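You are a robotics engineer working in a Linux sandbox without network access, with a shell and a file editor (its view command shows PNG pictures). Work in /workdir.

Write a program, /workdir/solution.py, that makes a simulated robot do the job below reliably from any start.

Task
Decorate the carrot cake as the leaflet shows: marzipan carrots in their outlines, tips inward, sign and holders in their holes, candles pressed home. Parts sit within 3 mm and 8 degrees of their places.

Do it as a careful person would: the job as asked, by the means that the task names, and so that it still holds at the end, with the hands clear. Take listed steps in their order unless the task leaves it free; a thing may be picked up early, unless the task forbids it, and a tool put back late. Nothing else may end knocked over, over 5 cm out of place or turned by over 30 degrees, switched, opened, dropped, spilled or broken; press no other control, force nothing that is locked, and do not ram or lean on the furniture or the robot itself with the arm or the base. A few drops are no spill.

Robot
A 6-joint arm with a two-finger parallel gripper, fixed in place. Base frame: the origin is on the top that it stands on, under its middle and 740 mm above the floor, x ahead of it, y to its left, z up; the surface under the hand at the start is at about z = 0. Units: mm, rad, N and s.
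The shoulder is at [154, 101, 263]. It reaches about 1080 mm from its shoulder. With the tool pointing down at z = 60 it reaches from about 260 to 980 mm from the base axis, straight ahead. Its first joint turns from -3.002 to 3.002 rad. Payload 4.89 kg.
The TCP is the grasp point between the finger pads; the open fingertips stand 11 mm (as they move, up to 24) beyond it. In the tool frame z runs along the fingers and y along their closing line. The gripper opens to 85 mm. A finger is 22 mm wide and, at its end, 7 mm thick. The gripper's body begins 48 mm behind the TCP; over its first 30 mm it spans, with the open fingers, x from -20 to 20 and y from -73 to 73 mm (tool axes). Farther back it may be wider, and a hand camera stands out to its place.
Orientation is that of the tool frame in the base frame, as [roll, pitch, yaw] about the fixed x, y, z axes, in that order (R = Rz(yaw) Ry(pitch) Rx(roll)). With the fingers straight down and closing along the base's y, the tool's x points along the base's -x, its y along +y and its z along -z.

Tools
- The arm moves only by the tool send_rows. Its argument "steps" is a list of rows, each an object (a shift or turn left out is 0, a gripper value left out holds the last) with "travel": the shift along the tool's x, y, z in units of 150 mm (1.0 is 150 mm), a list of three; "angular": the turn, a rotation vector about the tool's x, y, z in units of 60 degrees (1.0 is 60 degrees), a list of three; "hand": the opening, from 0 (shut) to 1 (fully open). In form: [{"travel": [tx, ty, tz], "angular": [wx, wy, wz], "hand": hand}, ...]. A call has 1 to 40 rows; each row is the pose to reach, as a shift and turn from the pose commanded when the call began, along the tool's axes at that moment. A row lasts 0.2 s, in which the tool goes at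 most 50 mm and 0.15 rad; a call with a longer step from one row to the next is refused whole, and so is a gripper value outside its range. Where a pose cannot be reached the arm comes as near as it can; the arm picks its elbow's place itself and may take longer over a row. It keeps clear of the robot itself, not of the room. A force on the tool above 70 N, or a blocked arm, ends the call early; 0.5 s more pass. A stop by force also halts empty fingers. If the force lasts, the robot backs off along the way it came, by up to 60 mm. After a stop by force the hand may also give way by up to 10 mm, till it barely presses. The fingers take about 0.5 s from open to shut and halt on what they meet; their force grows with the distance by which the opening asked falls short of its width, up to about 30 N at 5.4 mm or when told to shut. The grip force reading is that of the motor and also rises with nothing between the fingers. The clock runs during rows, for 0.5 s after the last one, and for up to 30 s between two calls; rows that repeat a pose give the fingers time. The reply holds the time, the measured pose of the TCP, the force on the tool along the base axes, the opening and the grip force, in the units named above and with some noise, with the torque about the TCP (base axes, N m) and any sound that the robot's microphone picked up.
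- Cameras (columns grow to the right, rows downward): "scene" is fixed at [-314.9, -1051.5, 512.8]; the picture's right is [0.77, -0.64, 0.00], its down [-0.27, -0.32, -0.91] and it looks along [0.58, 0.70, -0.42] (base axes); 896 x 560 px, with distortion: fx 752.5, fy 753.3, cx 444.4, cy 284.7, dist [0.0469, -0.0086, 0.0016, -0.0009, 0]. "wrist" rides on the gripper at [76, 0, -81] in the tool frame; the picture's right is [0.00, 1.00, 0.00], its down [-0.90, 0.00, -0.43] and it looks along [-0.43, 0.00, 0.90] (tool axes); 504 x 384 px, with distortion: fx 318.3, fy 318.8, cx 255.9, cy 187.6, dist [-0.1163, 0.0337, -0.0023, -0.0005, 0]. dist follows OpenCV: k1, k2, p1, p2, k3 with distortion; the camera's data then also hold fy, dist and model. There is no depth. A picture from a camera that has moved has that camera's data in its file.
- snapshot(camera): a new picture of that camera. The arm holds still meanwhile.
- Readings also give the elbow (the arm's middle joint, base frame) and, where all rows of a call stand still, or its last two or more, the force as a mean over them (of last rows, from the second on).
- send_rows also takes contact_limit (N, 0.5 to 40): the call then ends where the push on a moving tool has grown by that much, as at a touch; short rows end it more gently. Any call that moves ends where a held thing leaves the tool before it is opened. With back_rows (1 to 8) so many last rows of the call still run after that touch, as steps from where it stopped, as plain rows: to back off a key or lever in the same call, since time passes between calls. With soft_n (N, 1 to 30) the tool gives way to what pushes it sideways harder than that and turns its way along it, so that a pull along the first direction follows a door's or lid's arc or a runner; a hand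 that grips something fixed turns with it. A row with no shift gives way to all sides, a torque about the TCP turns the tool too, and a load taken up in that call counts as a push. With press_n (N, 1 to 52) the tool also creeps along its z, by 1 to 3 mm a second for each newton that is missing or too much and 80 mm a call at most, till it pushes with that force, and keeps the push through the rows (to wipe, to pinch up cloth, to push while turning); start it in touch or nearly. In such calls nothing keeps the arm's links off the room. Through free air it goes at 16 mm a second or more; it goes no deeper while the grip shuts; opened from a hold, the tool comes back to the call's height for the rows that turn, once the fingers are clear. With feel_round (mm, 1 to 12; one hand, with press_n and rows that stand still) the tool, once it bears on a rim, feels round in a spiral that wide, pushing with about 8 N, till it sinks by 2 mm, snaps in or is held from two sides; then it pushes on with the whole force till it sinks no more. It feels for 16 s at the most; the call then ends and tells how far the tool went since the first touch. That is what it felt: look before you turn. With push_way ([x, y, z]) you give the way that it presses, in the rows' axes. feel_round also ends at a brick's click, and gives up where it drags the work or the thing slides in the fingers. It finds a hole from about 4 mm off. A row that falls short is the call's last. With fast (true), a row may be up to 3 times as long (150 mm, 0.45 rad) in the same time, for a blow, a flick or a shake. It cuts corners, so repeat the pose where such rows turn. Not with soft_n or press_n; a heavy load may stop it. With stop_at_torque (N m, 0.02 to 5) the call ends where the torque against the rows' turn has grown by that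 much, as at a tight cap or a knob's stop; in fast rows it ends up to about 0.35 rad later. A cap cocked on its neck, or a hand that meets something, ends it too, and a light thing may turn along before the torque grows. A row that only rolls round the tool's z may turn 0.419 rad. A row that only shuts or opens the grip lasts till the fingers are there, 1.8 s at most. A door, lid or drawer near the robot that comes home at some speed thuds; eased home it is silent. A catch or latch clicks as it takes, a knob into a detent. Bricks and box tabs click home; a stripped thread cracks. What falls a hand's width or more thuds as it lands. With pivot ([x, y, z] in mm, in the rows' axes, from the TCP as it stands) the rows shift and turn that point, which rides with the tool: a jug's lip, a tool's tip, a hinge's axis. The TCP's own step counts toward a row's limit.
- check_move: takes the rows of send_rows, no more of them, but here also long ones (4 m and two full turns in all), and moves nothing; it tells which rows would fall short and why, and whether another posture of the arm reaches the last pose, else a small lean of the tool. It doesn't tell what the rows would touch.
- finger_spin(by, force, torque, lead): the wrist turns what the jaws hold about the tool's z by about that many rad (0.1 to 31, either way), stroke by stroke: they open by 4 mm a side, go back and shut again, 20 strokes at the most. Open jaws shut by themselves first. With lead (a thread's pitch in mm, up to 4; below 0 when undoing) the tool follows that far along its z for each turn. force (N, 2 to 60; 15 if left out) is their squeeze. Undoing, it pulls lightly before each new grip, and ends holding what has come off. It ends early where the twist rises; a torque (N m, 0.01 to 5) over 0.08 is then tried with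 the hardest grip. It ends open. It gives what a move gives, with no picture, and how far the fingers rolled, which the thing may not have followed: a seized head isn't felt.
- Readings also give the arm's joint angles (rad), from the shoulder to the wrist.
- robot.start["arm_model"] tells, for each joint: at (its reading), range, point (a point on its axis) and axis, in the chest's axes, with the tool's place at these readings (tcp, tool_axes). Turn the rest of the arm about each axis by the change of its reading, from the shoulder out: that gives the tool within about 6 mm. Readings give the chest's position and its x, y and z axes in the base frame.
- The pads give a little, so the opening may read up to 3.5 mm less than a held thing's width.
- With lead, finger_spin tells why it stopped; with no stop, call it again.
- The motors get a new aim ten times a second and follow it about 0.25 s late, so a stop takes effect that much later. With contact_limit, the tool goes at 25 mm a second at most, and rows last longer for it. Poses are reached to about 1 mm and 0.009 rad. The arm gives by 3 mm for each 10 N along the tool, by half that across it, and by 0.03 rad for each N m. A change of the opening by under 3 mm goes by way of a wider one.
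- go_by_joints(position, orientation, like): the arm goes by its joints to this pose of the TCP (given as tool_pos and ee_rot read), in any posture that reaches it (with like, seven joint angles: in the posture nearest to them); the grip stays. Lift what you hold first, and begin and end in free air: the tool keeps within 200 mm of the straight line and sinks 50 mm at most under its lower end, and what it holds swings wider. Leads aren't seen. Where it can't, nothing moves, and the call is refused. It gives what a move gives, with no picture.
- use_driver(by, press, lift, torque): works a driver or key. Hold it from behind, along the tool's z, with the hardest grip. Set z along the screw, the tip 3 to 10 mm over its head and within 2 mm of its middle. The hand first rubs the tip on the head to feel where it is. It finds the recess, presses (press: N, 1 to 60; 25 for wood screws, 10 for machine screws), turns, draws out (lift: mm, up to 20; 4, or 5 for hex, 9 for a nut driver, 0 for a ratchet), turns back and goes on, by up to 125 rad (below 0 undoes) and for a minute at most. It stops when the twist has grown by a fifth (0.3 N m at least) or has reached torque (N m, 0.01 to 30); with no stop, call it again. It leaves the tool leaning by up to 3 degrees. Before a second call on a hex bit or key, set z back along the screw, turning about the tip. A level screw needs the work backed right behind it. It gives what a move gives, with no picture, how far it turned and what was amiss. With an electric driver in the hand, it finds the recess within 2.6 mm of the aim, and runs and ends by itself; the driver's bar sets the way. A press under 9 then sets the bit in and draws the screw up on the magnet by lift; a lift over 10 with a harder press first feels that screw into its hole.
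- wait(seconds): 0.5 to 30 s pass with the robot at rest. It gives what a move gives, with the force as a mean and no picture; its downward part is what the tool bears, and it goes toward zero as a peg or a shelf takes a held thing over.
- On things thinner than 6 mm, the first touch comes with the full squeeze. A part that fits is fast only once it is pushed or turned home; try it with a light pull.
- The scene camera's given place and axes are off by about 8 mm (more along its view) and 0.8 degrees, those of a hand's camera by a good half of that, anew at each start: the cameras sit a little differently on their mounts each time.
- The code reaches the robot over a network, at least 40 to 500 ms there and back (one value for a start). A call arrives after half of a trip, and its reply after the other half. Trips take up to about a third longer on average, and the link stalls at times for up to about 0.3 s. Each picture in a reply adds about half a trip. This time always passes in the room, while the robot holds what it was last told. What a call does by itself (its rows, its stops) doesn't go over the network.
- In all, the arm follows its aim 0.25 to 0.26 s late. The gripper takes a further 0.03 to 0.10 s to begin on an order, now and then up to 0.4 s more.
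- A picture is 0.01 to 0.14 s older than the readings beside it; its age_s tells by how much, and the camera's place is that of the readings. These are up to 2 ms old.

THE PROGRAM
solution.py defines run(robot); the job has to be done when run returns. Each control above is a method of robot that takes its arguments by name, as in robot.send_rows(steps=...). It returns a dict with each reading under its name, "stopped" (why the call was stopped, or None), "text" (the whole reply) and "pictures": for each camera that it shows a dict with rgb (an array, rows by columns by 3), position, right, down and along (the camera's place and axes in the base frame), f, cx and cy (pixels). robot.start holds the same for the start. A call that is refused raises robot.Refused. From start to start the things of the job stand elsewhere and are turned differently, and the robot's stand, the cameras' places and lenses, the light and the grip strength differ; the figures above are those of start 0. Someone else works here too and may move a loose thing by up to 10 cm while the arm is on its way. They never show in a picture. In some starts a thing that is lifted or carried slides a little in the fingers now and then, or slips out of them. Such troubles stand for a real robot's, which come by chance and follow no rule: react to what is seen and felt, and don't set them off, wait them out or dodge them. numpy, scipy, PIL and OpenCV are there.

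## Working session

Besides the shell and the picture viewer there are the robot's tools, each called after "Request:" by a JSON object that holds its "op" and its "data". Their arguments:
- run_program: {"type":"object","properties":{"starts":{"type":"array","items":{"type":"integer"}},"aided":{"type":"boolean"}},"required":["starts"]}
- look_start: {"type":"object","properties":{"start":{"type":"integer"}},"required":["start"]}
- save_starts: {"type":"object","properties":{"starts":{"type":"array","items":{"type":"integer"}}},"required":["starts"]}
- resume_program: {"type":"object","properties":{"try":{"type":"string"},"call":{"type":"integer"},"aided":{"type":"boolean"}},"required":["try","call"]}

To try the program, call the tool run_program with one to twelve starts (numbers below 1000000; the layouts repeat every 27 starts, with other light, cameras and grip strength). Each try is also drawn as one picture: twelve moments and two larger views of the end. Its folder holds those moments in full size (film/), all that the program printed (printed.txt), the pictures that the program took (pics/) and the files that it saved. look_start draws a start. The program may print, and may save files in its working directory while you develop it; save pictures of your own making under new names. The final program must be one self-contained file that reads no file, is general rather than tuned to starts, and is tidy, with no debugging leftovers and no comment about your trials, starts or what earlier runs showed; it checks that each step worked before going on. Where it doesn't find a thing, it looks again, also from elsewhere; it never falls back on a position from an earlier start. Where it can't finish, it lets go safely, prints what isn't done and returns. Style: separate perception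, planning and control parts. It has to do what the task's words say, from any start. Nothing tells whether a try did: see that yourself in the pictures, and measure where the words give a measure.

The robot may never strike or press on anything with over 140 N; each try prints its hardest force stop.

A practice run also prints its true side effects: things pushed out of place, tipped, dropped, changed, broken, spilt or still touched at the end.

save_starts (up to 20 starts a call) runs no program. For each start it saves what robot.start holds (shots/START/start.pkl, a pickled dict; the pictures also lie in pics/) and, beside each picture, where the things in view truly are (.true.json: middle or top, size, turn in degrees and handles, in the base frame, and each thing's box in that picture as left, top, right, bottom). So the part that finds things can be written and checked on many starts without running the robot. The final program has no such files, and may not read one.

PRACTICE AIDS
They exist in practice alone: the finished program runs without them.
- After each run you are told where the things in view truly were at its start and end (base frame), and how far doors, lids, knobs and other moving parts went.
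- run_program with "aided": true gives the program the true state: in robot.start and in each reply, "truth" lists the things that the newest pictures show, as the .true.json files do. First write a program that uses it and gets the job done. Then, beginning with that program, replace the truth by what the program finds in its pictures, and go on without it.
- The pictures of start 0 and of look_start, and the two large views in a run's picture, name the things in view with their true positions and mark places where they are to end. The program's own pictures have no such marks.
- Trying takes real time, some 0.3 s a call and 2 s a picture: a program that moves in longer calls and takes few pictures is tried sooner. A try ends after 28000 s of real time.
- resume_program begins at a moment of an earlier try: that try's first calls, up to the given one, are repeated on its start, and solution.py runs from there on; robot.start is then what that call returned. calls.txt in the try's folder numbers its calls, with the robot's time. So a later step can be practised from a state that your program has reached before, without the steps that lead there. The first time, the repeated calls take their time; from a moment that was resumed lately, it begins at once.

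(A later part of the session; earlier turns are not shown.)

```bash
cd /workdir && cat src/24_parts.py src/30_plan_arm.py src/32_plan_path.py
```

```text
def silhouette(view, kind, pose, spacing=2.5):
    """Points round a thing's outline in a view, with their outward normals and their pieces' numbers."""
    hulls, found = [], []
    for _, points in kind.pieces:
        pixels = view.project(carry(pose, points))
        ring = cv2.convexHull(pixels.astype(np.float32), returnPoints=False)[:, 0]
        ring = np.r_[ring, ring[0]]
        edges = np.diff(pixels[ring], axis=0)
        run = np.r_[0, np.cumsum(np.linalg.norm(edges, axis=1))]
        count = int(np.clip(run[-1] / spacing, 6, 90))
        stops = (np.arange(count) + 0.5) * run[-1] / count
        edge = np.clip(np.searchsorted(run, stops) - 1, 0, len(edges) - 1)
        share = ((stops - run[edge]) / np.maximum(np.diff(run)[edge], 1e-9))[:, None]
        outward = unit(edges)[:, ::-1] * [1, -1]
        hulls.append((outward, dot(outward, pixels[ring[:-1]])))
        found.append(((1 - share) * points[ring[edge]] + share * points[ring[edge + 1]], outward[edge]))
    points, normals = map(np.concatenate, zip(*found))
    piece = np.repeat(np.arange(len(found)), [len(some) for some, _ in found])
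    beyond, outer = view.project(carry(pose, points)) + normals, np.ones(len(points), bool)
    for number, (outward, offsets) in enumerate(hulls):
        outer &= (piece == number) | ((beyond @ outward.T - offsets).max(axis=1) > 0.5)
    return points[outer], normals[outer], piece[outer]


def edge_marks(view, kind, pose, reach, world=None):
    """Where a thing's outline shows, up to `reach` px from where it should, and how well each point fits."""
    points, normals, piece = silhouette(view, kind, pose)
    placed = carry(pose, points)
    pixels = view.project(placed)
    seen = view.read(view.clear, pixels) > 0.9
    if world is not None:
        seen &= world.in_sight(view.eye, placed + 0.7 * Z, world.near(kind, pose[:3, 3], 20)[:1])
    points, normals, piece, pixels = points[seen], normals[seen], piece[seen], pixels[seen]
    if not len(points):
        return Marks(view, points, pixels, normals), np.zeros(0)
    steps = np.arange(-reach - 3, reach + 3.1, 0.5)
    lines = pixels[:, None] + normals[:, None] * steps[:, None]
    rgb, own = view.read(view.rgb, lines), np.zeros(lines.shape[:2])
    colours = np.array([colour for colour, _ in kind.pieces])[piece]
    for colour in set(colours):
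        own[colours == colour] = view.read(view.colour(colour), lines[colours == colour])
    own = ndimage.uniform_filter1d(own, 5, axis=1)
    drop = np.clip(own[:, 2:-10] - own[:, 10:-2], 0, 1)
    change = np.linalg.norm(rgb[:, 8:-4] - rgb[:, 4:-8], axis=-1) / (rgb[:, 6:-6].mean(axis=-1) + 30)
    strength, offsets = np.sqrt(change) * (drop + 0.15), steps[6:-6]
    best = (strength * np.exp(-0.5 * (offsets / (1.5 * reach)) ** 2)).argmax(axis=1)
    near = np.abs(np.arange(len(offsets)) - best[:, None]) <= 3
    peak = np.maximum(change - 0.6 * (change * near).max(axis=1, keepdims=True), 0) * near
    offset = peak @ offsets / np.maximum(peak.sum(axis=1), 1e-9)
    rows = np.arange(len(best))
    certainty = ramp(change[rows, best], 0.02, 0.1) * (0.25 + 0.75 * ramp(drop[rows, best], 0.05, 0.45))
    marks = Marks(view, points, pixels + normals * offset[:, None], normals, certainty)
    return marks, certainty * np.exp(-0.5 * (offset / 0.8) ** 2)


def agreement(views, kind, pose, world=None):
    """How well each point of a thing's outline that is in sight fits the views, from 0 to 1."""
    return np.concatenate([edge_marks(view, kind, pose, 2, world)[1] for view in views])


def fit_part(views, kind, belief, world=None, reaches=(4, 3, 2, 1.5, 1)):
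    """The pose near a believed one at which a thing's outline fits the views, and its score from 0 to 1."""
    pose = belief.pose
    for reach in reaches:
        found = [edge_marks(view, kind, pose, max(reach * view.scale(pose[:3, 3]), 1.5), world)[0] for view in views]
        pose = adjust(pose, [marks for marks in found if len(marks.points)], belief, 0.4 * reach)
    fits = agreement(views, kind, pose, world)
    return pose, fits.sum() / max(len(fits), 25)


def peaks(view, kind, world):
    """Rays through the middles of patches that have a kind's colour and lie in the work area."""
    scale = view.focal[0] / max(view.eye[2] - 20, 100)
    patch = cv2.GaussianBlur(view.colour(kind.colour) * view.clear, (0, 0), 3.5 * scale)
    size = 2 * int(7 * scale) + 1
    highest = patch == cv2.dilate(patch, np.ones((size, size), np.uint8))
    rows, columns = np.nonzero(highest & (patch > 0.22) & (patch > cv2.blur(patch, (4 * size, 4 * size)) + 0.13))
    if not len(rows):
        return np.zeros((0, 3))
    pixels = np.c_[columns, rows][np.argsort(-patch[rows, columns])]
    return view.rays(pixels)[within(carry(inverse(world.board), view.on_level(pixels, 10))[:, :2], *WORK_AREA)]


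def guesses(views, kind, world, eye, ray):
    """For each way of lying, the pose on a ray that covers most of the kind's colours."""
    line = eye + ray * ((np.arange(min(eye[2] - 40, 130), 0, -1.5) - eye[2]) / min(ray[2], -0.2))[:, None]
    above = line[:, 2] - world.ground(line)
    cores = [(colour, 0.5 * (points + points.mean(axis=0))[::3]) for colour, points in kind.pieces]
    spins = turn(Z, np.arange(24) * 15 * DEG)
    for rest in kind.rests + kind.leans:
        height = kind.height(rest[2, :3])
        reached = np.flatnonzero(above < height)
        if not len(reached) or above[reached[0]] < height - 12:
            continue
        poses = (shift(line[reached[0]]) @ spins @ rest)[:, None] @ shift(kind.middles)
        poses = poses.reshape(-1, 4, 4)
        cover = np.mean([view.read(view.colour(colour), view.project(carry(poses, core))).mean(axis=1)
                         for view in views for colour, core in cores], axis=0)
        if cover.max() > 0.3:
            yield poses[cover.argmax()]


@dataclass
class Bearing(Belief):
    """A belief that also holds that a thing bears on some solids: with both its halves, if both are near them."""

    halves: list = ()
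    solids: list = ()

    def rows(self, pose):
        rows = [super().rows(pose)]
        gaps = [clearance(self.solids, carry(pose, half)[:, None], 9) for half in self.halves]
        for half, some in zip(self.halves, gaps):
            if some.min() < max(min(map(min, gaps)), 0) + 3:
                point = half[some.argmin()]
                normal = unit(clearance(self.solids, carry(pose, point + 0.1 * np.eye(3))[:, None], 10) - some.min())
                rows.append((np.r_[normal, np.cross(point, normal)][None] / 0.4, [some.min() / 0.4]))
        return tuple(map(np.concatenate, zip(*rows)))


def settled(views, kind, pose, score, world):
    """A fit made to agree with how things lie: bearing on something, and in a level rest if nearly so."""
    solids = [solid for solid in world.fixtures() if solid.distance(pose[:3, 3]) < 70]
    if abs(clearance(solids, carry(pose, kind.shell), 9)) > 6:
        return pose, score
    belief = Bearing(pose, [3, 3, 3, 0.2, 0.2, 0.2], halves=kind.halves, solids=solids)
    pose, score = fit_part(views, kind, belief, world, (1.5, 1))
    for rest in kind.rests:
        up = pose[:3, :3] @ rest[2, :3]
        if kind.round and abs(rest[2, 2]) < 0.5:
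            up = unit(np.cross(pose[:3, 2], np.cross(Z, pose[:3, 2])))
        tilt = angle_between(up, Z)
        flat = pose_of(turn(unit(np.cross(up, Z)), tilt)[:3, :3] @ pose[:3, :3], pose[:3, 3])
        flat[2, 3] = world.ground(pose[:3, 3]) + kind.height(rest[2, :3])
        near = tilt < (14 if kind.round else 25) * DEG and abs(flat[2, 3] - pose[2, 3]) < 3
        if near and clearance(solids, carry(flat, kind.points), 1) > -1.5:
            flat, flat_score = fit_part(views, kind, Belief(flat, [3, 3, 0.6, 0.003, 0.003, 0.2]), world, (1.5, 1))
            if flat_score > score - 0.15:
                pose, score = flat, flat_score + 0.035 * (rest is kind.rests[0])
    return shift(-clearance(solids, carry(pose, kind.shell), 3) * Z) @ pose, score


def right_way_up(views, pose, world):
    """A carrot's outline is much alike however it is rolled; this gives the best fit of all, and its score."""
    rolls = pose @ turn(unit([1, 0, CARROT_TAPER]), np.arange(6) * 60 * DEG)
    fits = [fit_part(views, CARROT, Belief(rolled, [2, 2, 2, 0.15, 0.15, 0.15]), world, (2, 1.5)) for rolled in rolls]
    fits = [settled(views, CARROT, *fit, world) for fit in fits]
    return max(fits, key=lambda fit: fit[1] + 0.05 * (fit[0][2, 2] > 0.98))


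def stick_shown(view, pose, ends):
    """How plainly a thin stick stands out from what is on both sides of it."""
    points = carry(pose, np.linspace(*ends, 8))
    across = normals_in(view, points, unit(points[-1] - points[0])) * view.scale(points[0])
    pixels = view.project(points) + across * np.arange(-4, 4.1, 0.5)[:, None, None]
    rgb = view.read(view.rgb, pixels)
    middle, sides = rgb[5:-5], np.stack([rgb[:-10], rgb[10:]])
    ridge = np.linalg.norm(middle - sides, axis=-1).min(axis=0) / (sides.mean(axis=(0, -1)) + 30)
    return np.mean(np.minimum(ridge, 0.4) * view.read(view.clear, pixels).min(axis=0), axis=1).max()


def lettering_shown(view, pose):
    """How well a view bears out that the sign's lettering is on its -x face, from -1 to 1."""
    facing = unit(view.eye - pose[:3, 3]) @ pose[:3, 0]
    pixels = view.project(carry(pose, grid([2 * np.sign(facing)], np.arange(-20, 20), np.arange(-12, 12))))
    red, green = view.read(view.rgb, pixels).reshape(40, 24, 3)[..., :2].transpose(2, 0, 1)
    detail = np.abs(green - cv2.GaussianBlur(green, (0, 0), 2)).mean() / (red.mean() + 10)
    return -facing * (2 * ramp(detail, 0.015, 0.05) - 1) * view.read(view.clear, pixels).min()


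def right_way_round(views, kind, pose):
    """Of the poses in which a thing has the same outline, the one that its sticks and lettering bear out."""
    def evidence(option):
        sticks = sum(stick_shown(view, option, ends) for view in views for ends in kind.sticks)
        return sticks + sum(lettering_shown(view, option) for view in views if kind is SIGN)

    options = [pose, *(pose @ flip for flip in kind.flips)]
    return max((option for option in options if option[2, 2] > -0.9 or not kind.flips), key=evidence)


SLIDES = grid(np.arange(-9, 9.1, 0.75), np.arange(-9, 9.1, 1.5), np.arange(-20, 21, 2.5) * DEG)


def held_as_seen(view, kind, held):
    """A held thing's pose in the tool's frame: as believed, unless a view shows that it has slid between the pads."""
    pivot = shift((fingertip(view.opening) - 6) * Z)
    options = shift(SLIDES[:, :2] @ [X, Z]) @ pivot @ turn(Y, SLIDES[:, 2]) @ inverse(pivot) @ held
    points, normals, _ = silhouette(view, kind, view.tool @ held, 1.5)
    ends = (np.abs(normals[:, 1]) > 0.4) & (np.abs(carry(held, points)[:, 1]) < view.opening / 2 + 0.5)
    if not ends.any():
        return held
    pixels, normals = view.project(carry(view.tool @ options, points[ends])), normals[ends]
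    inside, outside = view.read(view.rgb, pixels - 1.5 * normals), view.read(view.rgb, pixels + 1.5 * normals)
    edges = ramp(np.linalg.norm(inside - outside, axis=-1) / ((inside + outside).mean(axis=-1) / 2 + 30), 0.03, 0.35)
    if kind is not HOLDER:
        near = view.read(cv2.dilate(view.colour(kind.colour), np.ones((7, 3))), pixels + normals * [[[[-5]]], [[[6]]]])
        edges *= (0.4 + 0.6 * near[0]) * (1 - near[1])
    sizes = np.linalg.norm(SLIDES / [3.5, 3.5, 9 * DEG], axis=1)
    scores = edges.mean(axis=1) - 0.03 * sizes ** 2
    lead = scores.max() - scores[sizes < 0.55].max()
    return options[scores.argmax()] if lead > (0.15 if kind is HOLDER else 0.08) else held


def ring_shown(view, cake, hole):
    """The share of the ring round a hole in the cake that a view shows."""
    pixels = view.project(carry(cake, hole + lathe((3.5, 0.5), (5, 0.5))))
    return view.read(view.colour("ring") * view.clear, pixels).mean()


def upright_frame(kind, pose):
    """The pose of a round thing with its y axis level, if it lies; any other pose as it is."""
    return frame_along(pose[:3, 2], pose[:3, 3]) if kind.round and abs(pose[2, 2]) < 0.95 else pose


def nearest_spin(kind, pose, earlier):
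    """The pose of a round thing turned about its axis as it was earlier; any other pose as it is."""
    relative = inverse(pose) @ earlier
    return pose @ turn(Z, kind.round * np.arctan2(relative[1, 0] - relative[0, 1], relative[0, 0] + relative[1, 1]))


def spot_parts(views, kind, world, near=None, reach=np.inf):
    """Loose things of a kind that some views show, as poses and scores, best first."""
    found = [fit_part(views, kind, Belief(pose, [2, 2, 3, 0.06, 0.06, 0.06]), world, (6, 4, 2.5, 1.5, 1))
             for pose in world.sockets(kind) if near is None or gap(pose[:3, 3], near) < reach]
    found = [(pose, score + 0.2) for pose, score in found if score > 0.3]
    for view in views:
        for ray in peaks(view, kind, world):
            if near is not None and np.linalg.norm(np.cross(near - view.eye, ray)) > reach:
                continue
            line = view.eye + ray * np.arange(60, 600, 2.0)[:, None]
            if any(score > 0.55 and clearance(kind.solids, carry(inverse(pose), line), 2) < 1
                   for pose, score in found):
                continue
            fits = [fit_part(views, kind, Belief(guess, [4, 4, 3, 0.25, 0.25, 0.25]), None, (4, 2.5, 1.5))
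                    for guess in guesses(views, kind, world, view.eye, ray)]
            fits = [fit_part(views, kind, Belief(pose, [3, 3, 3, 0.2, 0.2, 0.2]), world, (1.5, 1))
                    for pose, score in sorted(fits, key=lambda fit: -fit[1])[:3] if score > 0.25]
            fits = [settled(views, kind, *fit, world) for fit in fits]
            fits = [fit for fit in fits if abs(clearance(world.fixtures(), carry(fit[0], kind.points), 9)) < 4]
            if fits:
                found.append(max(fits, key=lambda fit: fit[1]))
    distinct = []
    for pose, score in sorted(found, key=lambda fit: -fit[1]):
        if all(gap(pose[:3, 3], other[:3, 3]) > 11 for other, _ in distinct):
            distinct.append((right_way_round(views, kind, pose), score))
    return distinct

# ======================================================================================
# Planning
# ======================================================================================


class Kinematics:
    """Closed-form kinematics of the arm in its elbow-up posture."""

    def __init__(self, start):
        model = start["arm_model"]
        joints = [0, 1, 3, 4, 5, 6]
        point, axis = np.array(model["point"])[joints], np.array(model["axis"])[joints]
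        self.low, self.high = np.array(model["range"])[joints].T + [[0.06], [-0.06]]
        self.low[4], self.high[4] = 35 * DEG, 142 * DEG
        self.root = point[0] + start["chest position"]
        self.upper_side, self.fore_side, self.wrist_side = (point[[1, 2, 4]] - point[0]) @ axis[1]
        self.upper = np.linalg.norm(np.cross(point[2] - point[1], axis[1]))
        self.fore = gap(point[3], point[2])
        self.wrist = abs((point[5] - point[4]) @ axis[4])
        self.tool = (np.array(model["tcp"]) - point[4]) @ axis[5]

    @staticmethod
    def _heading(angle):
        """The level unit vectors along and beside the arm's plane."""
        cos, sin, zero = np.cos(angle), np.sin(angle), np.zeros_like(angle)
        return np.stack([cos, sin, zero], axis=-1), np.stack([-sin, cos, zero], axis=-1)

    def joints(self, poses):
        """Joint angles for tool poses, and whether each is in reach."""
        x_axis, z_axis = poses[..., :3, 0], poses[..., :3, 2]
        wrist = poses[..., :3, 3] - self.tool * z_axis - self.root
        side = self.wrist_side / np.maximum(np.hypot(wrist[..., 0], wrist[..., 1]), 1e-6)
        q0 = np.arctan2(wrist[..., 1], wrist[..., 0]) - np.arcsin(np.minimum(side, 1))
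        ahead, beside = self._heading(q0)
        q4 = angle_between(z_axis, beside)
        link = unit(np.cross(z_axis, beside))
        end = wrist - self.wrist * link
        out, up = dot(end, ahead), end[..., 2]
        bend = (out ** 2 + up ** 2 - self.upper ** 2 - self.fore ** 2) / (2 * self.upper * self.fore)
        q2 = np.arccos(np.clip(bend, -1, 1))
        q1 = np.arctan2(out, up) - np.arctan2(self.fore * np.sin(q2), self.upper + self.fore * np.cos(q2))
        q3 = q1 + q2 - np.arctan2(-link[..., 2], dot(link, ahead))
        q5 = np.arctan2(dot(x_axis, np.cross(link, z_axis)), -dot(x_axis, link))
        q = np.stack([q0, q1, q2, q3, q4, q5], axis=-1)
        return q, (side < 0.9) & (bend < 0.97) & np.all((q > self.low) & (q < self.high), axis=-1)

    def _chain(self, q):
        ahead, beside = self._heading(q[..., 0])
        _, q1, q2, q3, q4, q5 = np.moveaxis(q[..., None], -2, 0)
        elbow = self.root + self.upper * (np.sin(q1) * ahead + np.cos(q1) * Z)
        end = elbow + self.fore * (np.sin(q1 + q2) * ahead + np.cos(q1 + q2) * Z)
        link = np.cos(q1 + q2 - q3) * ahead - np.sin(q1 + q2 - q3) * Z
        z_axis = np.sin(q4) * np.cross(beside, link) + np.cos(q4) * beside
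        x_axis = np.sin(q5) * np.cross(link, z_axis) - np.cos(q5) * link
        return beside, elbow, end, link, x_axis, z_axis

    def poses(self, q):
        beside, _, end, link, x_axis, z_axis = self._chain(q)
        position = end + self.wrist_side * beside + self.wrist * link + self.tool * z_axis
        return pose_of(np.stack([x_axis, np.cross(z_axis, x_axis), z_axis], axis=-1), position)

    def spheres(self, q):
        """Centres and radii of spheres that cover the links from the upper arm to the wrist."""
        beside, elbow, end, link, _, z_axis = self._chain(q)
        upper, fore, wrist = (side * beside for side in (self.upper_side, self.fore_side, self.wrist_side))
        centre = end + wrist + self.wrist * link
        limbs = [((self.root + elbow) / 2 + upper, elbow + upper, 58, 4),
                 (elbow + fore, end + fore, 42, 14),
                 (end + fore - 22 * beside, end + wrist, 44, 5),
                 (end + wrist - 22 * link, centre, 44, 4),
                 (centre - 22 * z_axis, centre + 50 * z_axis, 44, 3)]
        centres = np.concatenate([np.linspace(a, b, count, axis=-2) for a, b, _, count in limbs], axis=-2)
        return centres, np.concatenate([np.full(count, radius) for _, _, radius, count in limbs])



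class Trouble(Exception):
    """A step did not go as planned."""


class Missing(Exception):
    """A thing that the job needs cannot be found."""


@dataclass
class Hand:
    """The hand's opening and, in the tool's frame, points on what it holds."""

    opening: float
    load: np.ndarray = field(default_factory=lambda: np.zeros((0, 3)))

    @property
    def points(self):
        return np.concatenate([finger_points(round(self.opening)), self.load])

    @property
    def spheres(self):
        return hand_spheres(round(self.opening))

    def lowest(self, poses, spare=0.0):
        """The height of the lowest point, with some room to spare round all but the fingers."""
        spheres = carry(poses, self.spheres[:, :3])[..., 2] - self.spheres[:, 3] - spare
        return np.minimum(carry(poses, self.points)[..., 2].min(axis=-1), spheres.min(axis=-1))


class Paths:
    """Plans motions of the arm that keep clear of everything in the world."""

    ROW_SHIFT, ROW_TURN = 42.0, 0.12
    TRAVEL_MARGIN = 14.0
    JOINT_EFFORT = np.array([1.5, 1.5, 1.5, 0.8, 0.8, 0.6])
    HOME = np.array([-90, -10, 122, 112, 90, -90]) * DEG

    def __init__(self, kinematics, world):
        self.kinematics, self.world = kinematics, world
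        self.random, self.refused = np.random.default_rng(0), []

    def shun(self, pose):
        """Takes note that the robot finds a pose out of reach."""
        self.refused.append(self.kinematics.joints(pose)[0])

    def from_refused(self, q):
        """How well joint angles keep clear of all those that the robot has refused, in about mm."""
        apart = np.abs(q[..., None, :5] - np.reshape(self.refused, (-1, 6))[:, :5]).max(axis=-1)
        return 4 * (apart.min(axis=-1, initial=np.pi) / DEG - 2.5)

    def slack(self, poses, hand, solids, most=20.0):
        """Free room round fingers, hand and arm beyond what each needs; -inf out of reach."""
        q, reached = self.kinematics.joints(poses)
        centres, radii = self.kinematics.spheres(q)
        bodies = [(carry(poses, hand.points), 0.0, 0.0, 4.0),
                  (carry(poses, hand.spheres[:, :3]), hand.spheres[:, 3], 3.0, 6.0),
                  (centres, radii, 8.0, 8.0)]
        room = np.where(reached, np.minimum(self.from_refused(q), most), -np.inf)
        for points, radius, from_things, from_stand in bodies:
            for group, need in ((solids, from_things), (ROBOT_STAND, from_stand)):
                room = np.minimum(room, clearance(group, points, most + need, radius) - need)
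        return room

    def effort(self, start, q):
        return np.linalg.norm((q - start) * self.JOINT_EFFORT, axis=-1)

    def _rows(self, waypoints, fineness=1):
        """Tool poses along straight lines in joint space."""
        rows = []
        for a, b in zip(waypoints, waypoints[1:]):
            poses = self.kinematics.poses(np.linspace(a, b, 9))
            steps = inverse(poses[:-1]) @ poses[1:]
            count = 8 * max(np.linalg.norm(steps[:, :3, 3], axis=1).max() / self.ROW_SHIFT,
                            np.linalg.norm(rotation_vector(steps), axis=1).max() / self.ROW_TURN)
            rows.append(np.linspace(a, b, fineness * int(np.ceil(count)) + 1)[1:])
        return self.kinematics.poses(np.concatenate(rows))

    def _raised(self, pose, hand, solids, height):
        """Joint angles as far above a pose as is free, up to where the hand clears `height`."""
        rise = np.linspace(0, max(height - hand.lowest(pose), 0), 9)
        poses = shift(rise[:, None] * Z) @ pose
        room = self.slack(poses, hand, solids)
        q = self.kinematics.joints(poses)[0]
        free = (room > min(room[0], self.TRAVEL_MARGIN) - 0.5) & (np.abs(q[:, 5] - q[0, 5]) < 1)
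        return q[max(np.cumprod(free).sum() - 1, 0)]

    def route(self, start, goal, hand, without=None):
        """Rows from one tool pose to another, over the loose things unless the way is short; or None."""
        solids, ends = self.world.solids(without), np.stack([start, goal])
        first, last = self.kinematics.joints(ends)[0]
        low = min(hand.lowest(ends).min(), CLUTTER_HEIGHT) - 12
        heights = [0] * (gap(start[:3, 3], goal[:3, 3]) < 160) + [CLUTTER_HEIGHT + 15, 180, 250]
        raised = np.array([[self._raised(end, hand, solids, height) for end in ends] for height in heights])
        tops = self.kinematics.poses(raised)
        top_room = np.maximum(self.slack(tops, hand, solids), -20)
        for attempt in range(100):
            level, spread = attempt % len(heights), 0.6 * np.sqrt(attempt // len(heights) / 25)
            a, b = raised[level]
            vias = [(a + b) / 2 + spread * self.random.normal(size=6) * [0.8, 0.5, 0.5, 1, 1, 0.5]] if spread else []
            poses = self._rows([a, *vias, b], fineness=2)
            from_ends = np.linalg.norm(poses[:, None, :3, 3] - tops[level, :, :3, 3], axis=-1)
            need = (top_room[level] + (0.1 if attempt < 50 else 0.03) * from_ends).min(axis=1)
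            if np.all(hand.lowest(poses) > low) and np.all(
                    self.slack(poses, hand, solids) > np.minimum(need, self.TRAVEL_MARGIN) - 1):
                return self._rows([first, a, *vias, b, last])
        return None

    def is_roomy(self, q, hand):
        """Whether joint angles are of the posture that is planned for, and leave room to set out."""
        pose = self.kinematics.poses(q[None])
        return np.allclose(self.kinematics.joints(pose)[0], q) and self.slack(pose, hand, self.world.solids())[0] > 5

    def way_home(self, q):
        """Joint angles on a way from any posture to HOME. An arm that leans back first swings clear of its post."""
        waypoints = [q, *[np.r_[0, q[1:]]] * int(q[1] < -45 * DEG), self.HOME]
        return np.concatenate([np.linspace(a, b, int(np.abs(b - a).max() / (40 * DEG)) + 2)[1:]
                               for a, b in zip(waypoints, waypoints[1:])])

    def escapes(self, start, hand):
        """Short shifts of the tool that give it more room or bring it over the things, best first."""
        ways = 35 * unit(grid(*[(-1, 0, 1)] * 3))
        poses = shift(ways[:, None] * np.linspace(0, 1, 6)[:, None]) @ start
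        room = np.maximum(self.slack(poses, hand, self.world.solids(), self.TRAVEL_MARGIN), -20)
        ease = room + 0.2 * np.minimum(hand.lowest(poses), CLUTTER_HEIGHT + 15)
        gains = np.where(room.min(axis=1) > np.minimum(room[:, 0], 5) - 1, ease[:, -1] - ease[:, 0], 0)
        return ways[np.argsort(-gains)[:np.sum(gains > 0.5)]]

    def viewpoints(self, start, target, distance, hand, mount, earlier=(), lean=15 * DEG, height=45.0, roll=0.0):
        """Tool poses from which the hand's camera sees a point, best first.

        They look from about `lean` off the vertical and keep the hand above `height`. They look from
        another side than the earlier views did, with the camera turned by at least `roll` from those.
        """
        tilts = [np.eye(4)] + [turn(axis, angle * DEG) for axis in (X, Y) for angle in (-40, -20, 20, 40)]
        spins = turn(Z, np.arange(18) * 20 * DEG)
        tools = (spins[:, None] @ TOOL_DOWN @ np.array(tilts)).reshape(-1, 4, 4)
        aims = unit([[0, -0.1, 1], [-0.28, -0.15, 1], [0.28, -0.15, 1], [0, -0.28, 1]])
        cameras = np.repeat(tools @ mount, len(aims), axis=0)
        rays = (cameras[:, :3, :3] @ np.tile(aims, (len(tools), 1))[..., None])[..., 0]
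        cameras[:, :3, 3] = target - distance * rays
        poses = cameras @ inverse(mount)
        q, reached = self.kinematics.joints(poses)
        cost = self.effort(self.kinematics.joints(start)[0], q) + 3 * np.abs(angle_between(rays, -Z) - lean)
        cost += angle_between(poses[:, :3, 2], -Z) + 0.2 * (np.arange(len(poses)) % len(aims) > 0)
        for view in earlier:
            cost += 14 * np.maximum(38 * DEG - angle_between(rays, target - view.eye), 0)
            cost += 6 * np.maximum(roll - np.linalg.norm(rotation_vector(inverse(view.camera) @ cameras), axis=1), 0)
        under = [part for part in self.world.parts if part.seat is not None or gap(part.position, target) < 15]
        usable = reached & (hand.lowest(poses) > height)
        usable[usable] = self.world.in_sight(cameras[usable, :3, 3], target + 8 * Z, under, skip=25, margin=6)
        order, solids = np.flatnonzero(usable)[np.argsort(cost[usable])], self.world.solids()
        for batch in np.array_split(order, len(order) // 40 + 1):
            if len(batch):
                yield from poses[batch][self.slack(poses[batch], hand, solids) > self.TRAVEL_MARGIN]
```

```bash
cd /workdir && cat src/34_plan_grasp.py src/40_arm.py
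```

```text
LEAST_ROOM = 1.0
STAND_OFF = 70.0
LET_GO = 8.0
FIRM, WEAK = 0.5, 0.2


def attitudes(headings, tilts, leans):
    """Turns of the tool from straight down: leans about its closing line, tilts of that line, headings."""
    heading, tilt, lean = grid(headings, tilts, leans).T * DEG
    return turn(Z, heading) @ turn(X, tilt) @ turn(Y, lean) @ TOOL_DOWN


def on_tiptoe(turns, opening):
    """The tool, so turned, with the lowest part of its fingertips at the origin."""
    tips = carry(turns, finger_points(opening)[:8])
    lowest = tips[..., 2].min(axis=1, keepdims=True)
    shares = ramp(tips[..., 2] - lowest, 9, 0)[..., None]
    return shift(-np.c_[(shares * tips[..., :2]).sum(axis=1) / shares.sum(axis=1), lowest]) @ turns


@lru_cache(maxsize=None)
def grasps_of(grip, least_hold):
    """Tool poses in a thing's frame for a grip, their costs, and a number that equally turned ones share."""
    spins, pitches = np.array(list(grip.spins)) * DEG, np.arange(24) * 15 * DEG
    turns = (turn(Z, spins)[:, None] @ turn(Y, pitches)).reshape(-1, 4, 4)
    tip, depths = fingertip(grip.width), np.r_[np.arange(0.2, 5.1, 0.8), 7, 9, 13, 17]
    pads = grid([-8.5, -7, -5.5, -4, -2, 0, 2, 4, 5.5, 7, 8.5], [0], tip - depths + grip.thickness / 2.5)
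    poses = (turns[:, None] @ shift(-pads)).reshape(-1, 4, 4)
    x, _, z = np.moveaxis(carry(inverse(poses), np.linspace(-0.5, 0.5, 9)[:, None] * grip.length * Z), -1, 0)
    inside = np.minimum(PAD_HALF_WIDTH - np.abs(x), tip - z) + grip.thickness / 2
    hold = grip.firmness * np.mean(0.8 * ramp(inside, -0.5, 2.5) + 0.2 * ramp(inside, 2.5, 7), axis=1)
    costs = 5 * (1 - hold) + 0.03 * np.abs(x.mean(axis=1))
    costs += np.repeat(list(grip.spins.values()), len(pitches) * len(pads))
    kept = hold > least_hold
    return grip.frame @ poses[kept], costs[kept], np.flatnonzero(kept) // len(pads)


def tilt_cost(z_up):
    """What it costs to lean the tool, by the upward share of its z axis."""
    return 0.8 * np.arccos(np.clip(-z_up, -1, 1)) ** 2


def tightness(room):
    """What it costs to have so little room round the hand."""
    return np.where(room > LEAST_ROOM, 0.6 * np.maximum(2.2 - room, 0) + 0.02 * np.maximum(10 - room, 0), np.inf)


def backed(tool, distances):
    return tool[..., None, :, :] @ shift(-np.array(distances, float)[:, None] * Z)


def cheapest(costs, groups):
    """The index of the cheapest in each group, cheapest first."""
    order = np.argsort(costs)
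    return order[np.sort(np.unique(groups[order], return_index=True)[1])]


def untried(part, tools):
    """Which tool poses differ from all in which a thing has been handled."""
    return ~np.any([np.zeros(len(tools), bool), *(alike(tools, tried, 9, 20 * DEG) for tried in part.tried)], axis=0)


@dataclass
class Put:
    """Where to let a thing go: its pose, the shift up to where it hovers first, and the seat (or -1) below."""

    pose: np.ndarray
    way_in: np.ndarray
    seat: int
    drop: float

    def moved(self, move):
        return replace(self, pose=move @ self.pose)

    def course(self, held):
        """The tool's poses when it hovers, when it lets go and when it has backed off."""
        tool, far = backed(self.pose @ inverse(held), [0, STAND_OFF])
        return shift(self.way_in) @ tool, tool, far


@dataclass
class Goals:
    """Several puts, field by field, and their costs."""

    poses: np.ndarray
    ways_in: np.ndarray
    seats: np.ndarray
    drops: np.ndarray
    costs: np.ndarray

    def put(self, index):
        return Put(self.poses[index], self.ways_in[index], self.seats[index], self.drops[index])


@dataclass
class Pick:
    """How to take a thing, and a put that can follow."""

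    grip: Grip
    grasp: np.ndarray       # the tool's pose in the frame of the thing as it lies
    held: np.ndarray        # the thing's pose in the tool's frame, once the pads have turned it
    opening: float
    put: Put


@dataclass
class Shove:
    """A level stroke of the shut fingers from a pose of the tool, and how far it should move a thing."""

    start: np.ndarray
    stroke: np.ndarray
    way: np.ndarray


class Places:
    """Chooses where a thing is to be let go: on the cake, or on open ground from which it can be taken better."""

    RELEASES = attitudes([0], np.arange(-55, 56, 11), np.arange(-75, 76, 15))
    USUAL_PINCHES = shift(3 * Z) @ on_tiptoe(attitudes(np.arange(0, 360, 45), [0], [-40, -20, 0, 20, 40]), 32)

    def __init__(self, paths):
        self.paths, self.world, self.kinematics = paths, paths.world, paths.kinematics

    def seats(self, kind):
        """The free places on the cake. Candles fill those by the sign first, which only an upright hand reaches."""
        spins = np.arange(0, 360, 15 if kind.round else 360)
        seats, drops, spins = grid(self.world.free_seats(kind), kind.drops, spins).T
        seats, costs = seats.astype(int), np.array([kind.drops[drop] for drop in drops])
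        costs -= 0.01 * np.array(kind.seats)[seats, 0, 3] * (kind is CANDLE)
        poses = self.world.cake @ np.array(kind.seats)[seats] @ shift(drops[:, None] * Z) @ turn(Z, spins * DEG)
        return Goals(poses, (kind.depth + 25) * poses[:, :3, 2], seats, drops, costs)

    def access(self, spots, solids):
        """The share of the usual pinches for which there is room at each of some spots on the ground."""
        tools = backed(shift(spots)[:, None] @ self.USUAL_PINCHES, [0, STAND_OFF])
        return np.mean(self.paths.slack(tools, Hand(32), solids, 3).min(axis=2) > LEAST_ROOM, axis=1)

    def open_ground(self, kind, near, without=None):
        """Spots of bare, level ground that the hand can reach from most sides, the best ones near a point."""
        solids, radius = self.world.solids(without), 1.3 * np.linalg.norm(kind.skin, axis=1).max() + 4
        flat = grid(np.arange(-240, 111, 43), np.arange(-350, 351, 50))
        flat = flat[~within(flat, PAPER[0] - 35, PAPER[1] + 35)]
        spots = carry(self.world.board, np.c_[flat, BOARD_TOP * within(flat, 40 - BOARD_HALF, BOARD_HALF - 40)])
        spots = spots[clearance(solids, spots[:, None] + lathe(*grid(np.linspace(0, radius, 5), [6])), 6) > 5]
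        return spots[np.argsort(np.linalg.norm(spots - near, axis=1) - 1200 * self.access(spots, solids))[:8]]

    def releases(self, kind, width, grasps):
        """For each grasp and attitude: what it costs to let go so, the TCP's height, and the thing's fall."""
        ups = self.RELEASES[:, 2, :3] @ np.swapaxes(grasps[:, :3, :3], 1, 2)
        touching = kind.height(ups) + dot(ups, grasps[:, None, :3, 3])
        lowest = np.minimum(*(Hand(opening).lowest(self.RELEASES, 3) for opening in (width, width + LET_GO)))
        heights = np.maximum(touching + 0.5, 1.3 * LEAST_ROOM - lowest)
        falls = heights - touching
        costs = kind.awkward(ups) + falls / 5 + np.maximum(falls - 12, 0) + 0.3 * tilt_cost(self.RELEASES[:, 2, 2])
        return costs, heights, falls

    def benches(self, kind, width, grasp, spots):
        """Poses over some spots from which a thing, held by a grasp, falls so that it lies well."""
        costs, heights, falls = (values[0] for values in self.releases(kind, width, grasp[None]))
        headings = np.arange(0, 360, 30) + self.paths.random.integers(30)
        spot, heading, way = grid(range(len(spots)), headings, np.argsort(costs)[:12]).astype(int).T
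        tools = shift(spots[spot] + heights[way, None] * Z) @ turn(Z, heading * DEG) @ self.RELEASES[way]
        return Goals(tools @ inverse(grasp), np.tile(40 * Z, (len(way), 1)), np.full(len(way), -1), falls[way],
                     3 * costs[way] + 0.1 * spot)

    def _room(self, tools, ways_in, width, solids):
        """The least room that the hand has as it comes down to some poses, lets go and backs off."""
        entry = shift(ways_in[:, None] * np.array([[0], [0.5], [1]])) @ tools[:, None]
        leaving = backed(tools, [0, 20, 45, STAND_OFF])
        return np.minimum(self.paths.slack(entry, Hand(width), solids, 10).min(axis=1),
                          self.paths.slack(leaving, Hand(width + LET_GO), solids, 10).min(axis=1))

    def pairs(self, width, grasps, costs, groups, goals, starts, solids):
        """Pairs of a grasp's number and a put for which the hand has room, about the best first."""
        start_joints = self.kinematics.joints(starts)[0]
        tips = np.concatenate([finger_points(round(width + extra))[:8] for extra in (0, LET_GO)])
        x_up, y_up, z_up = (goals.poses[:, 2, :3] @ grasps[:, :3, axis].T for axis in range(3))
        bounds = costs + goals.costs[:, None] + tilt_cost(z_up) + 1.5 * np.maximum(-x_up, 0)
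        pairs = np.flatnonzero((z_up < -0.1) & (np.abs(y_up) < 0.85))
        pairs, tried = pairs[np.argsort(bounds.flat[pairs])], np.zeros(0, int)
        for first in range(0, min(len(pairs), 400000), 8000):
            goal, grasp = np.unravel_index(pairs[first:first + 8000], bounds.shape)
            tools, sorts = goals.poses[goal] @ grasps[grasp], groups[grasp] * len(goals.poses) + goal
            q, reached = self.kinematics.joints(tools)
            room = clearance(solids, carry(tools, tips), 10)
            totals = bounds[goal, grasp] + tightness(room) + 0.15 * self.paths.effort(start_joints[grasp], q)
            usable = np.flatnonzero(reached & (room > LEAST_ROOM) & ~np.isin(sorts, tried))
            usable = usable[cheapest(totals[usable], sorts[usable])]
            for batch in filter(len, np.array_split(usable, len(usable) // 150 + 1)):
                tried = np.r_[tried, sorts[batch]]
                room = self._room(tools[batch], goals.ways_in[goal[batch]], width, solids)
                for index in batch[np.argsort(totals[batch] + tightness(room))][:np.sum(room > LEAST_ROOM)]:
                    yield grasp[index], goals.put(goal[index])
                if len(tried) > 5000:
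                    return

    def puts(self, held, width, goals, tool, solids):
        """Ways to bring a thing, which has a pose in the tool's frame, to one of the goals."""
        none = np.zeros(1, int)
        return (put for _, put in self.pairs(width, inverse(held)[None], none, none, goals, tool[None], solids))


class Grasps:
    """Chooses how to pinch a thing so that it can be both taken and put down, or else how to shove it."""

    SKEWS = (0, 20, -20, 40, -40)
    SHOVERS = on_tiptoe(attitudes(np.arange(0, 360, 22.5), [-20, 0, 20], np.arange(-60, 61, 15)), 0)

    def __init__(self, places):
        self.places, self.paths, self.world, self.kinematics = places, places.paths, places.world, places.kinematics

    def access(self, part):
        spot = np.r_[part.position[:2], self.world.ground(part.position)]
        return self.places.access(spot[None], self.world.solids(part))[0]

    def lies_well(self, part):
        """Whether a thing lies as it would if it had been laid on open ground."""
        return (part.kind is SIGN or part.kind.awkward(part.pose[2, :3]) < 0.5) and self.access(part) > 0.7

    def way_out(self, part):
        """The shift that frees a thing: along its axis out of a hole, else straight up."""
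        sunk = clearance(self.world.solids(part), carry(part.pose, part.kind.skin), 1) < -7
        return (part.kind.depth + 12) * part.pose[:3, 2] if sunk else 6 * Z

    def _taking(self, part, turned, width, grasps, solids):
        """What it costs to come in, pinch and leave by each grasp, and the opening to come with."""
        tools = turned @ grasps
        across = (carry(part.pose, part.kind.points) @ tools[:, :3, 1].T) - dot(tools[:, :3, 3], tools[:, :3, 1])
        needed = np.maximum(2 * np.round(np.abs(across).max(axis=0)), width)
        choices = np.minimum(needed + np.array([[16], [9], [5]]), FULL_OPENING)
        rooms = np.zeros(choices.shape)
        for opening in np.unique(choices):
            near = backed(tools[np.nonzero(choices == opening)[1]], [0, 12])
            rooms[choices == opening] = clearance(solids, carry(near, finger_points(round(opening))), 10).min(axis=1)
        widest = np.ptp(part.kind.points @ grasps[:, :3, 1].T, axis=0)
        shuts = (widest < width + 3) | (clearance(part.kind.solids, carry(grasps, finger_points(round(width))), 1) > 0)
        costs = np.where(shuts, tightness(rooms) + [[0], [0.4], [1.2]], np.inf)
        openings, costs = choices[costs.argmin(axis=0), np.arange(len(tools))], costs.min(axis=0)
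        lifted = shift(self.way_out(part)) @ tools
        course = np.concatenate([backed(tools, [0, 35, STAND_OFF]), backed(lifted, [0, 25, 50])], axis=1)
        for opening in np.unique(openings[np.isfinite(costs)]):
            some = (openings == opening) & np.isfinite(costs)
            costs[some] += 0.3 * tightness(self.paths.slack(course[some], Hand(opening), solids, 10).min(axis=1))
        loads = carry(course[:, 3:] @ inverse(grasps)[:, None], part.kind.points[::5])
        return np.where(clearance(solids, loads, 1).min(axis=1) > -0.5, costs, np.inf), openings

    def _lots(self, part, turned, grip, least_hold, solids, extra_cost):
        """Grasps by which a thing can be taken if the pads turn it so, with costs, groups and openings, in lots."""
        grasps, costs, groups = grasps_of(grip, least_hold)
        tools = turned @ grasps
        keep = (tools[:, 2, 2] < -0.15) & (np.abs(tools[:, 2, 1]) < 0.65)
        keep[keep] = self.kinematics.joints(tools[keep])[1] & untried(part, tools[keep])
        keep[keep] = clearance(solids, carry(tools[keep], finger_points(round(grip.width))[:8]), 2) > LEAST_ROOM
        grasps, groups = grasps[keep], groups[keep]
        costs = costs[keep] + tilt_cost(tools[keep, 2, 2]) + 2 * np.abs(tools[keep, 2, 1])
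        if len(grasps):
            best = cheapest(costs, groups)
            extras = dict(zip(groups[best], extra_cost(grasps[best])))
            costs = costs + [extras[group] for group in groups]
        order = np.argsort(costs)[:np.isfinite(costs).sum()]
        for first in range(0, len(order), 600):
            lot = order[first:first + 600]
            extra, openings = self._taking(part, turned, grip.width, grasps[lot], solids)
            fine = np.isfinite(extra)
            if fine.any():
                yield grasps[lot][fine], (costs[lot] + extra)[fine], groups[lot][fine], openings[fine]

    def for_seats(self, part, least_hold):
        """Ways to take a thing after which it can be put into a free place on the cake."""
        def from_above(grasps):
            return np.where((goals.poses[:, 2, :3] @ grasps[:, :3, 2].T).min(axis=0) < -0.1, 0, np.inf)

        solids, goals = self.world.solids(part), self.places.seats(part.kind)
        for grip in part.kind.grips:
            offers = {}
            for grasps, costs, groups, openings in self._lots(part, part.pose, grip, least_hold, solids, from_above):
                starts = part.pose @ grasps
                for index, put in self.places.pairs(grip.width, grasps, costs, groups, goals, starts, solids):
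                    offers[groups[index]] = offers.get(groups[index], 0) + 1
                    if offers[groups[index]] < 4:
                        yield Pick(grip, grasps[index], inverse(grasps[index]), openings[index], put)

    def _for_bench(self, part, turned, grip, least_hold, solids):
        """The best few grasps of a grip by which a thing can be taken and laid down well, with costs and openings."""
        def letting_go(grasps):
            return 1.5 * self.places.releases(part.kind, grip.width, grasps)[0].min(axis=1)

        for grasps, costs, groups, openings in self._lots(part, turned, grip, least_hold, solids, letting_go):
            return [(costs[index], grip, grasps[index], openings[index]) for index in cheapest(costs, groups)[:6]]
        return []

    def for_benches(self, part, least_hold):
        """Ways to take a thing to open ground; where no other will do, the pads turn it as they shut."""
        solids, spots = self.world.solids(part), None
        pivot = shift(carry(part.pose, part.kind.grips[0].frame[:3, 3]))
        sunk = min(clearance(solids, carry(part.pose, part.kind.points), 0), 0)
        for skew in self.SKEWS:
            turned = pivot @ turn(Z, skew * DEG) @ inverse(pivot) @ part.pose
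            if clearance(solids, carry(turned, part.kind.points), 0) < sunk - 1:
                continue
            options = [option for grip in part.kind.grips if not skew or grip.width < 40
                       for option in self._for_bench(part, turned, grip, least_hold, solids)]
            for _, grip, grasp, opening in sorted(options, key=lambda option: option[0]):
                spots = self.places.open_ground(part.kind, part.position, part) if spots is None else spots
                goals = self.places.benches(part.kind, grip.width, grasp, spots)
                for put in islice(self.places.puts(inverse(grasp), grip.width, goals, turned @ grasp, solids), 1):
                    yield Pick(grip, inverse(part.pose) @ turned @ grasp, inverse(grasp), opening, put)

    def shoves(self, part):
        """Ways to shove a thing that cannot be pinched to where the hand has more room, best first."""
        solids, shell = self.world.solids(part), carry(part.pose, part.kind.shell)
        ways = np.concatenate([circle(length, count=16) for length in (25, 45, 70)])
        tracks = shell + 2 * Z + (ways[:, None] * np.linspace(0.1, 1, 6)[:, None])[:, :, None]
        ways = ways[clearance(solids, tracks, 0).min(axis=1) > -0.5]
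        ends = part.position + ways
        ends[:, 2] = self.world.ground(ends)
        worth = self.places.access(ends, solids) - self.access(part) - np.linalg.norm(ways, axis=1) / 1000
        strokes = [stroke for index in np.argsort(-worth)[:min(np.sum(worth > 0), 20)]
                   for stroke in self._strokes(part, shell, ways[index], -4 * worth[index], solids)]
        return [shove for _, shove in sorted(strokes, key=lambda stroke: stroke[0])]

    def _strokes(self, part, shell, way, base_cost, solids):
        """The best few strokes, with their costs, that meet a thing squarely and move it by a way."""
        ahead, middle = unit(way), carry(part.pose, part.kind.grips[0].frame[:3, 3])
        floor = self.world.ground(shell[shell[:, 2].argmin()])
        tools = np.concatenate([shift([*middle[:2], floor + lift]) @ self.SHOVERS for lift in (1.2, BOARD_TOP + 1.2)])
        ends = shift(np.array([-20 * ahead, way - 10 * ahead]))[:, None] @ tools
        keep = self.kinematics.joints(ends)[1].all(axis=0)
        keep &= clearance(solids, carry(ends, finger_points(0)[:8]), 2).min(axis=0) > LEAST_ROOM
        tools, steps = tools[keep], np.arange(-60, 1, 3.0)
        # The gap between fingers and thing shrinks as fast as the fingers go if they meet it squarely.
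        tip = fingertip(0)
        fingers = Solid.box(np.eye(4), [-PAD_HALF_WIDTH, -7, tip - 60], [PAD_HALF_WIDTH, 7, tip])
        gaps = fingers.distance(carry(inverse(shift(steps[:, None] * ahead) @ tools[:, None]), shell[::2])).min(axis=2)
        rows, touch = np.arange(len(tools)), np.argmax(gaps < 2, axis=1)
        square = (gaps[rows, touch - 1] - gaps[rows, touch]) / 3
        starts = shift((steps[touch] - 9)[:, None] * ahead) @ tools
        strokes = way + (9 + gaps[rows, touch])[:, None] * ahead
        costs = base_cost + 4 * (1 - square) + tilt_cost(tools[:, 2, 2])
        chosen = np.flatnonzero((touch > 0) & (square > 0.7) & untried(part, starts))
        chosen = chosen[np.argsort(costs[chosen])][:150]
        if not len(chosen):
            return []
        sweep = shift(strokes[chosen, None] * np.linspace(0, 1, 6)[:, None]) @ starts[chosen, None]
        course = np.concatenate([sweep, backed(sweep[:, -1], [35, STAND_OFF])], axis=1)
        coming = backed(starts[chosen], [0, 15, 35, STAND_OFF])
        room = np.minimum(self.paths.slack(course, Hand(0), solids, 3).min(axis=1),
                          self.paths.slack(coming, Hand(0), self.world.solids(), 3).min(axis=1))
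        return [(costs[index], Shove(starts[index], strokes[index], way)) for index in chosen[room > LEAST_ROOM][:2]]


# ======================================================================================
# Control
# ======================================================================================


class Arm:
    """Moves the tool along poses given in the base frame, and reads the robot's senses."""

    def __init__(self, robot):
        self.robot, self.reading = robot, robot.start
        self.order, self.squeezing = FULL_OPENING, False
        self.heard = ""

    @property
    def pose(self):
        return pose_of(Rotation.from_euler("xyz", self.reading["ee_rot"]).as_matrix(), self.reading["tool_pos"])

    @property
    def joints(self):
        return np.delete(self.reading["joint angles"], 2)

    @property
    def opening(self):
        return float(self.reading["opening"])

    @property
    def holding(self):
        return self.squeezing and self.opening > self.order + 1.5

    def _steps(self, poses):
        """Rows for poses; their rotation vectors run on past half a turn without a jump."""
        moves = inverse(self.pose) @ poses
        steps, last = [], np.zeros(3)
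        for move, vector in zip(moves, rotation_vector(moves)):
            last = min(vector, vector - 2 * np.pi * unit(vector), key=lambda option: gap(option, last))
            steps.append({"travel": (move[:3, 3] / 150).tolist(), "angular": (last / (60 * DEG)).tolist(),
                          "hand": self.order / FULL_OPENING})
        return steps

    def _send(self, steps, **options):
        """Sends rows, and tells whether they were cut short."""
        try:
            self.reading = self.robot.send_rows(steps=steps, **options)
        except self.robot.Refused as refusal:
            raise Trouble(f"a move was refused: {refusal}") from refusal
        self.heard += "".join(line for line in self.reading["text"].splitlines() if "heard" in line)
        return bool(self.reading["stopped"]) or "out of reach" in self.reading["text"]

    def refusal(self, poses, then=()):
        """The first pose that the robot itself finds out of reach on a way and on through some more, or None."""
        some = np.unique(np.linspace(0, len(poses) - 1, 40 - len(then)).round().astype(int))
        poses = np.array([*poses[some], *then])
        try:
            row = re.search(r"fall short.*?row (\d+)", self.robot.check_move(steps=self._steps(poses))["text"])
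        except self.robot.Refused:
            return poses[len(poses) // 2]
        return row and poses[int(row[1]) - 1]

    def follow(self, poses):
        """Goes through poses in free air."""
        while len(poses):
            turned = np.linalg.norm(rotation_vector(inverse(self.pose) @ poses[:39]), axis=1)
            count = max(int(np.cumprod(turned < 2.0).sum()), 1)
            steps, poses = self._steps(poses[:count]), poses[count:]
            if self._send(steps if len(poses) else steps + steps[-1:]):
                raise Trouble(f"a move ended early: {self.reading['stopped'] or 'out of reach'}")

    def swing(self, pose, joints):
        """Goes by the joints to a pose, in the posture of some joint angles; stays where it is if it cannot."""
        with suppress(self.robot.Refused):
            self.reading = self.robot.go_by_joints(
                position=pose[:3, 3].tolist(), orientation=Rotation.from_matrix(pose[:3, :3]).as_euler("xyz").tolist(),
                like=np.insert(joints, 2, 0).tolist())

    def glide(self, goal, stride=12.0):
        """Goes straight to a pose in free air."""
        self.follow(straight(self.pose, goal, stride))

    def settle(self, goal, point):
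        """Shifts the tool until a point that rides with it is where it would be at the goal."""
        for share in (0.9, 0.6):
            miss = carry(goal, point) - carry(self.pose, point)
            if np.linalg.norm(miss) > 0.65:
                self.follow(straight(self.pose, shift(share * miss) @ self.pose, 5.0))

    def feel(self, vector, limit, stride=1.0, **options):
        """Shifts the tool slowly until its push has grown by `limit` N, and tells whether it did."""
        poses = straight(self.pose, shift(vector) @ self.pose, max(stride, np.linalg.norm(vector) / 38))
        steps = self._steps(poses)
        return self._send(steps + steps[-1:], contact_limit=limit, **options)

    def open(self, opening):
        self.squeezing = False
        if abs(opening - self.order) > 0.5:
            self.order = opening
            self._send(self._steps(self.pose[None]))

    def squeeze(self, width):
        """Grips with the full force, but shuts no farther than that takes, for the fingers grow as they shut."""
        self.open(max(width - 16, 0))
        self.squeezing = True

    def snapshot(self, mount):
        picture = self.robot.snapshot(camera="wrist")["pictures"]["wrist"]
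        return View(picture, self.pose, self.opening, mount)

    def overview(self):
        return View(self.robot.snapshot(camera="scene")["pictures"]["scene"])
```

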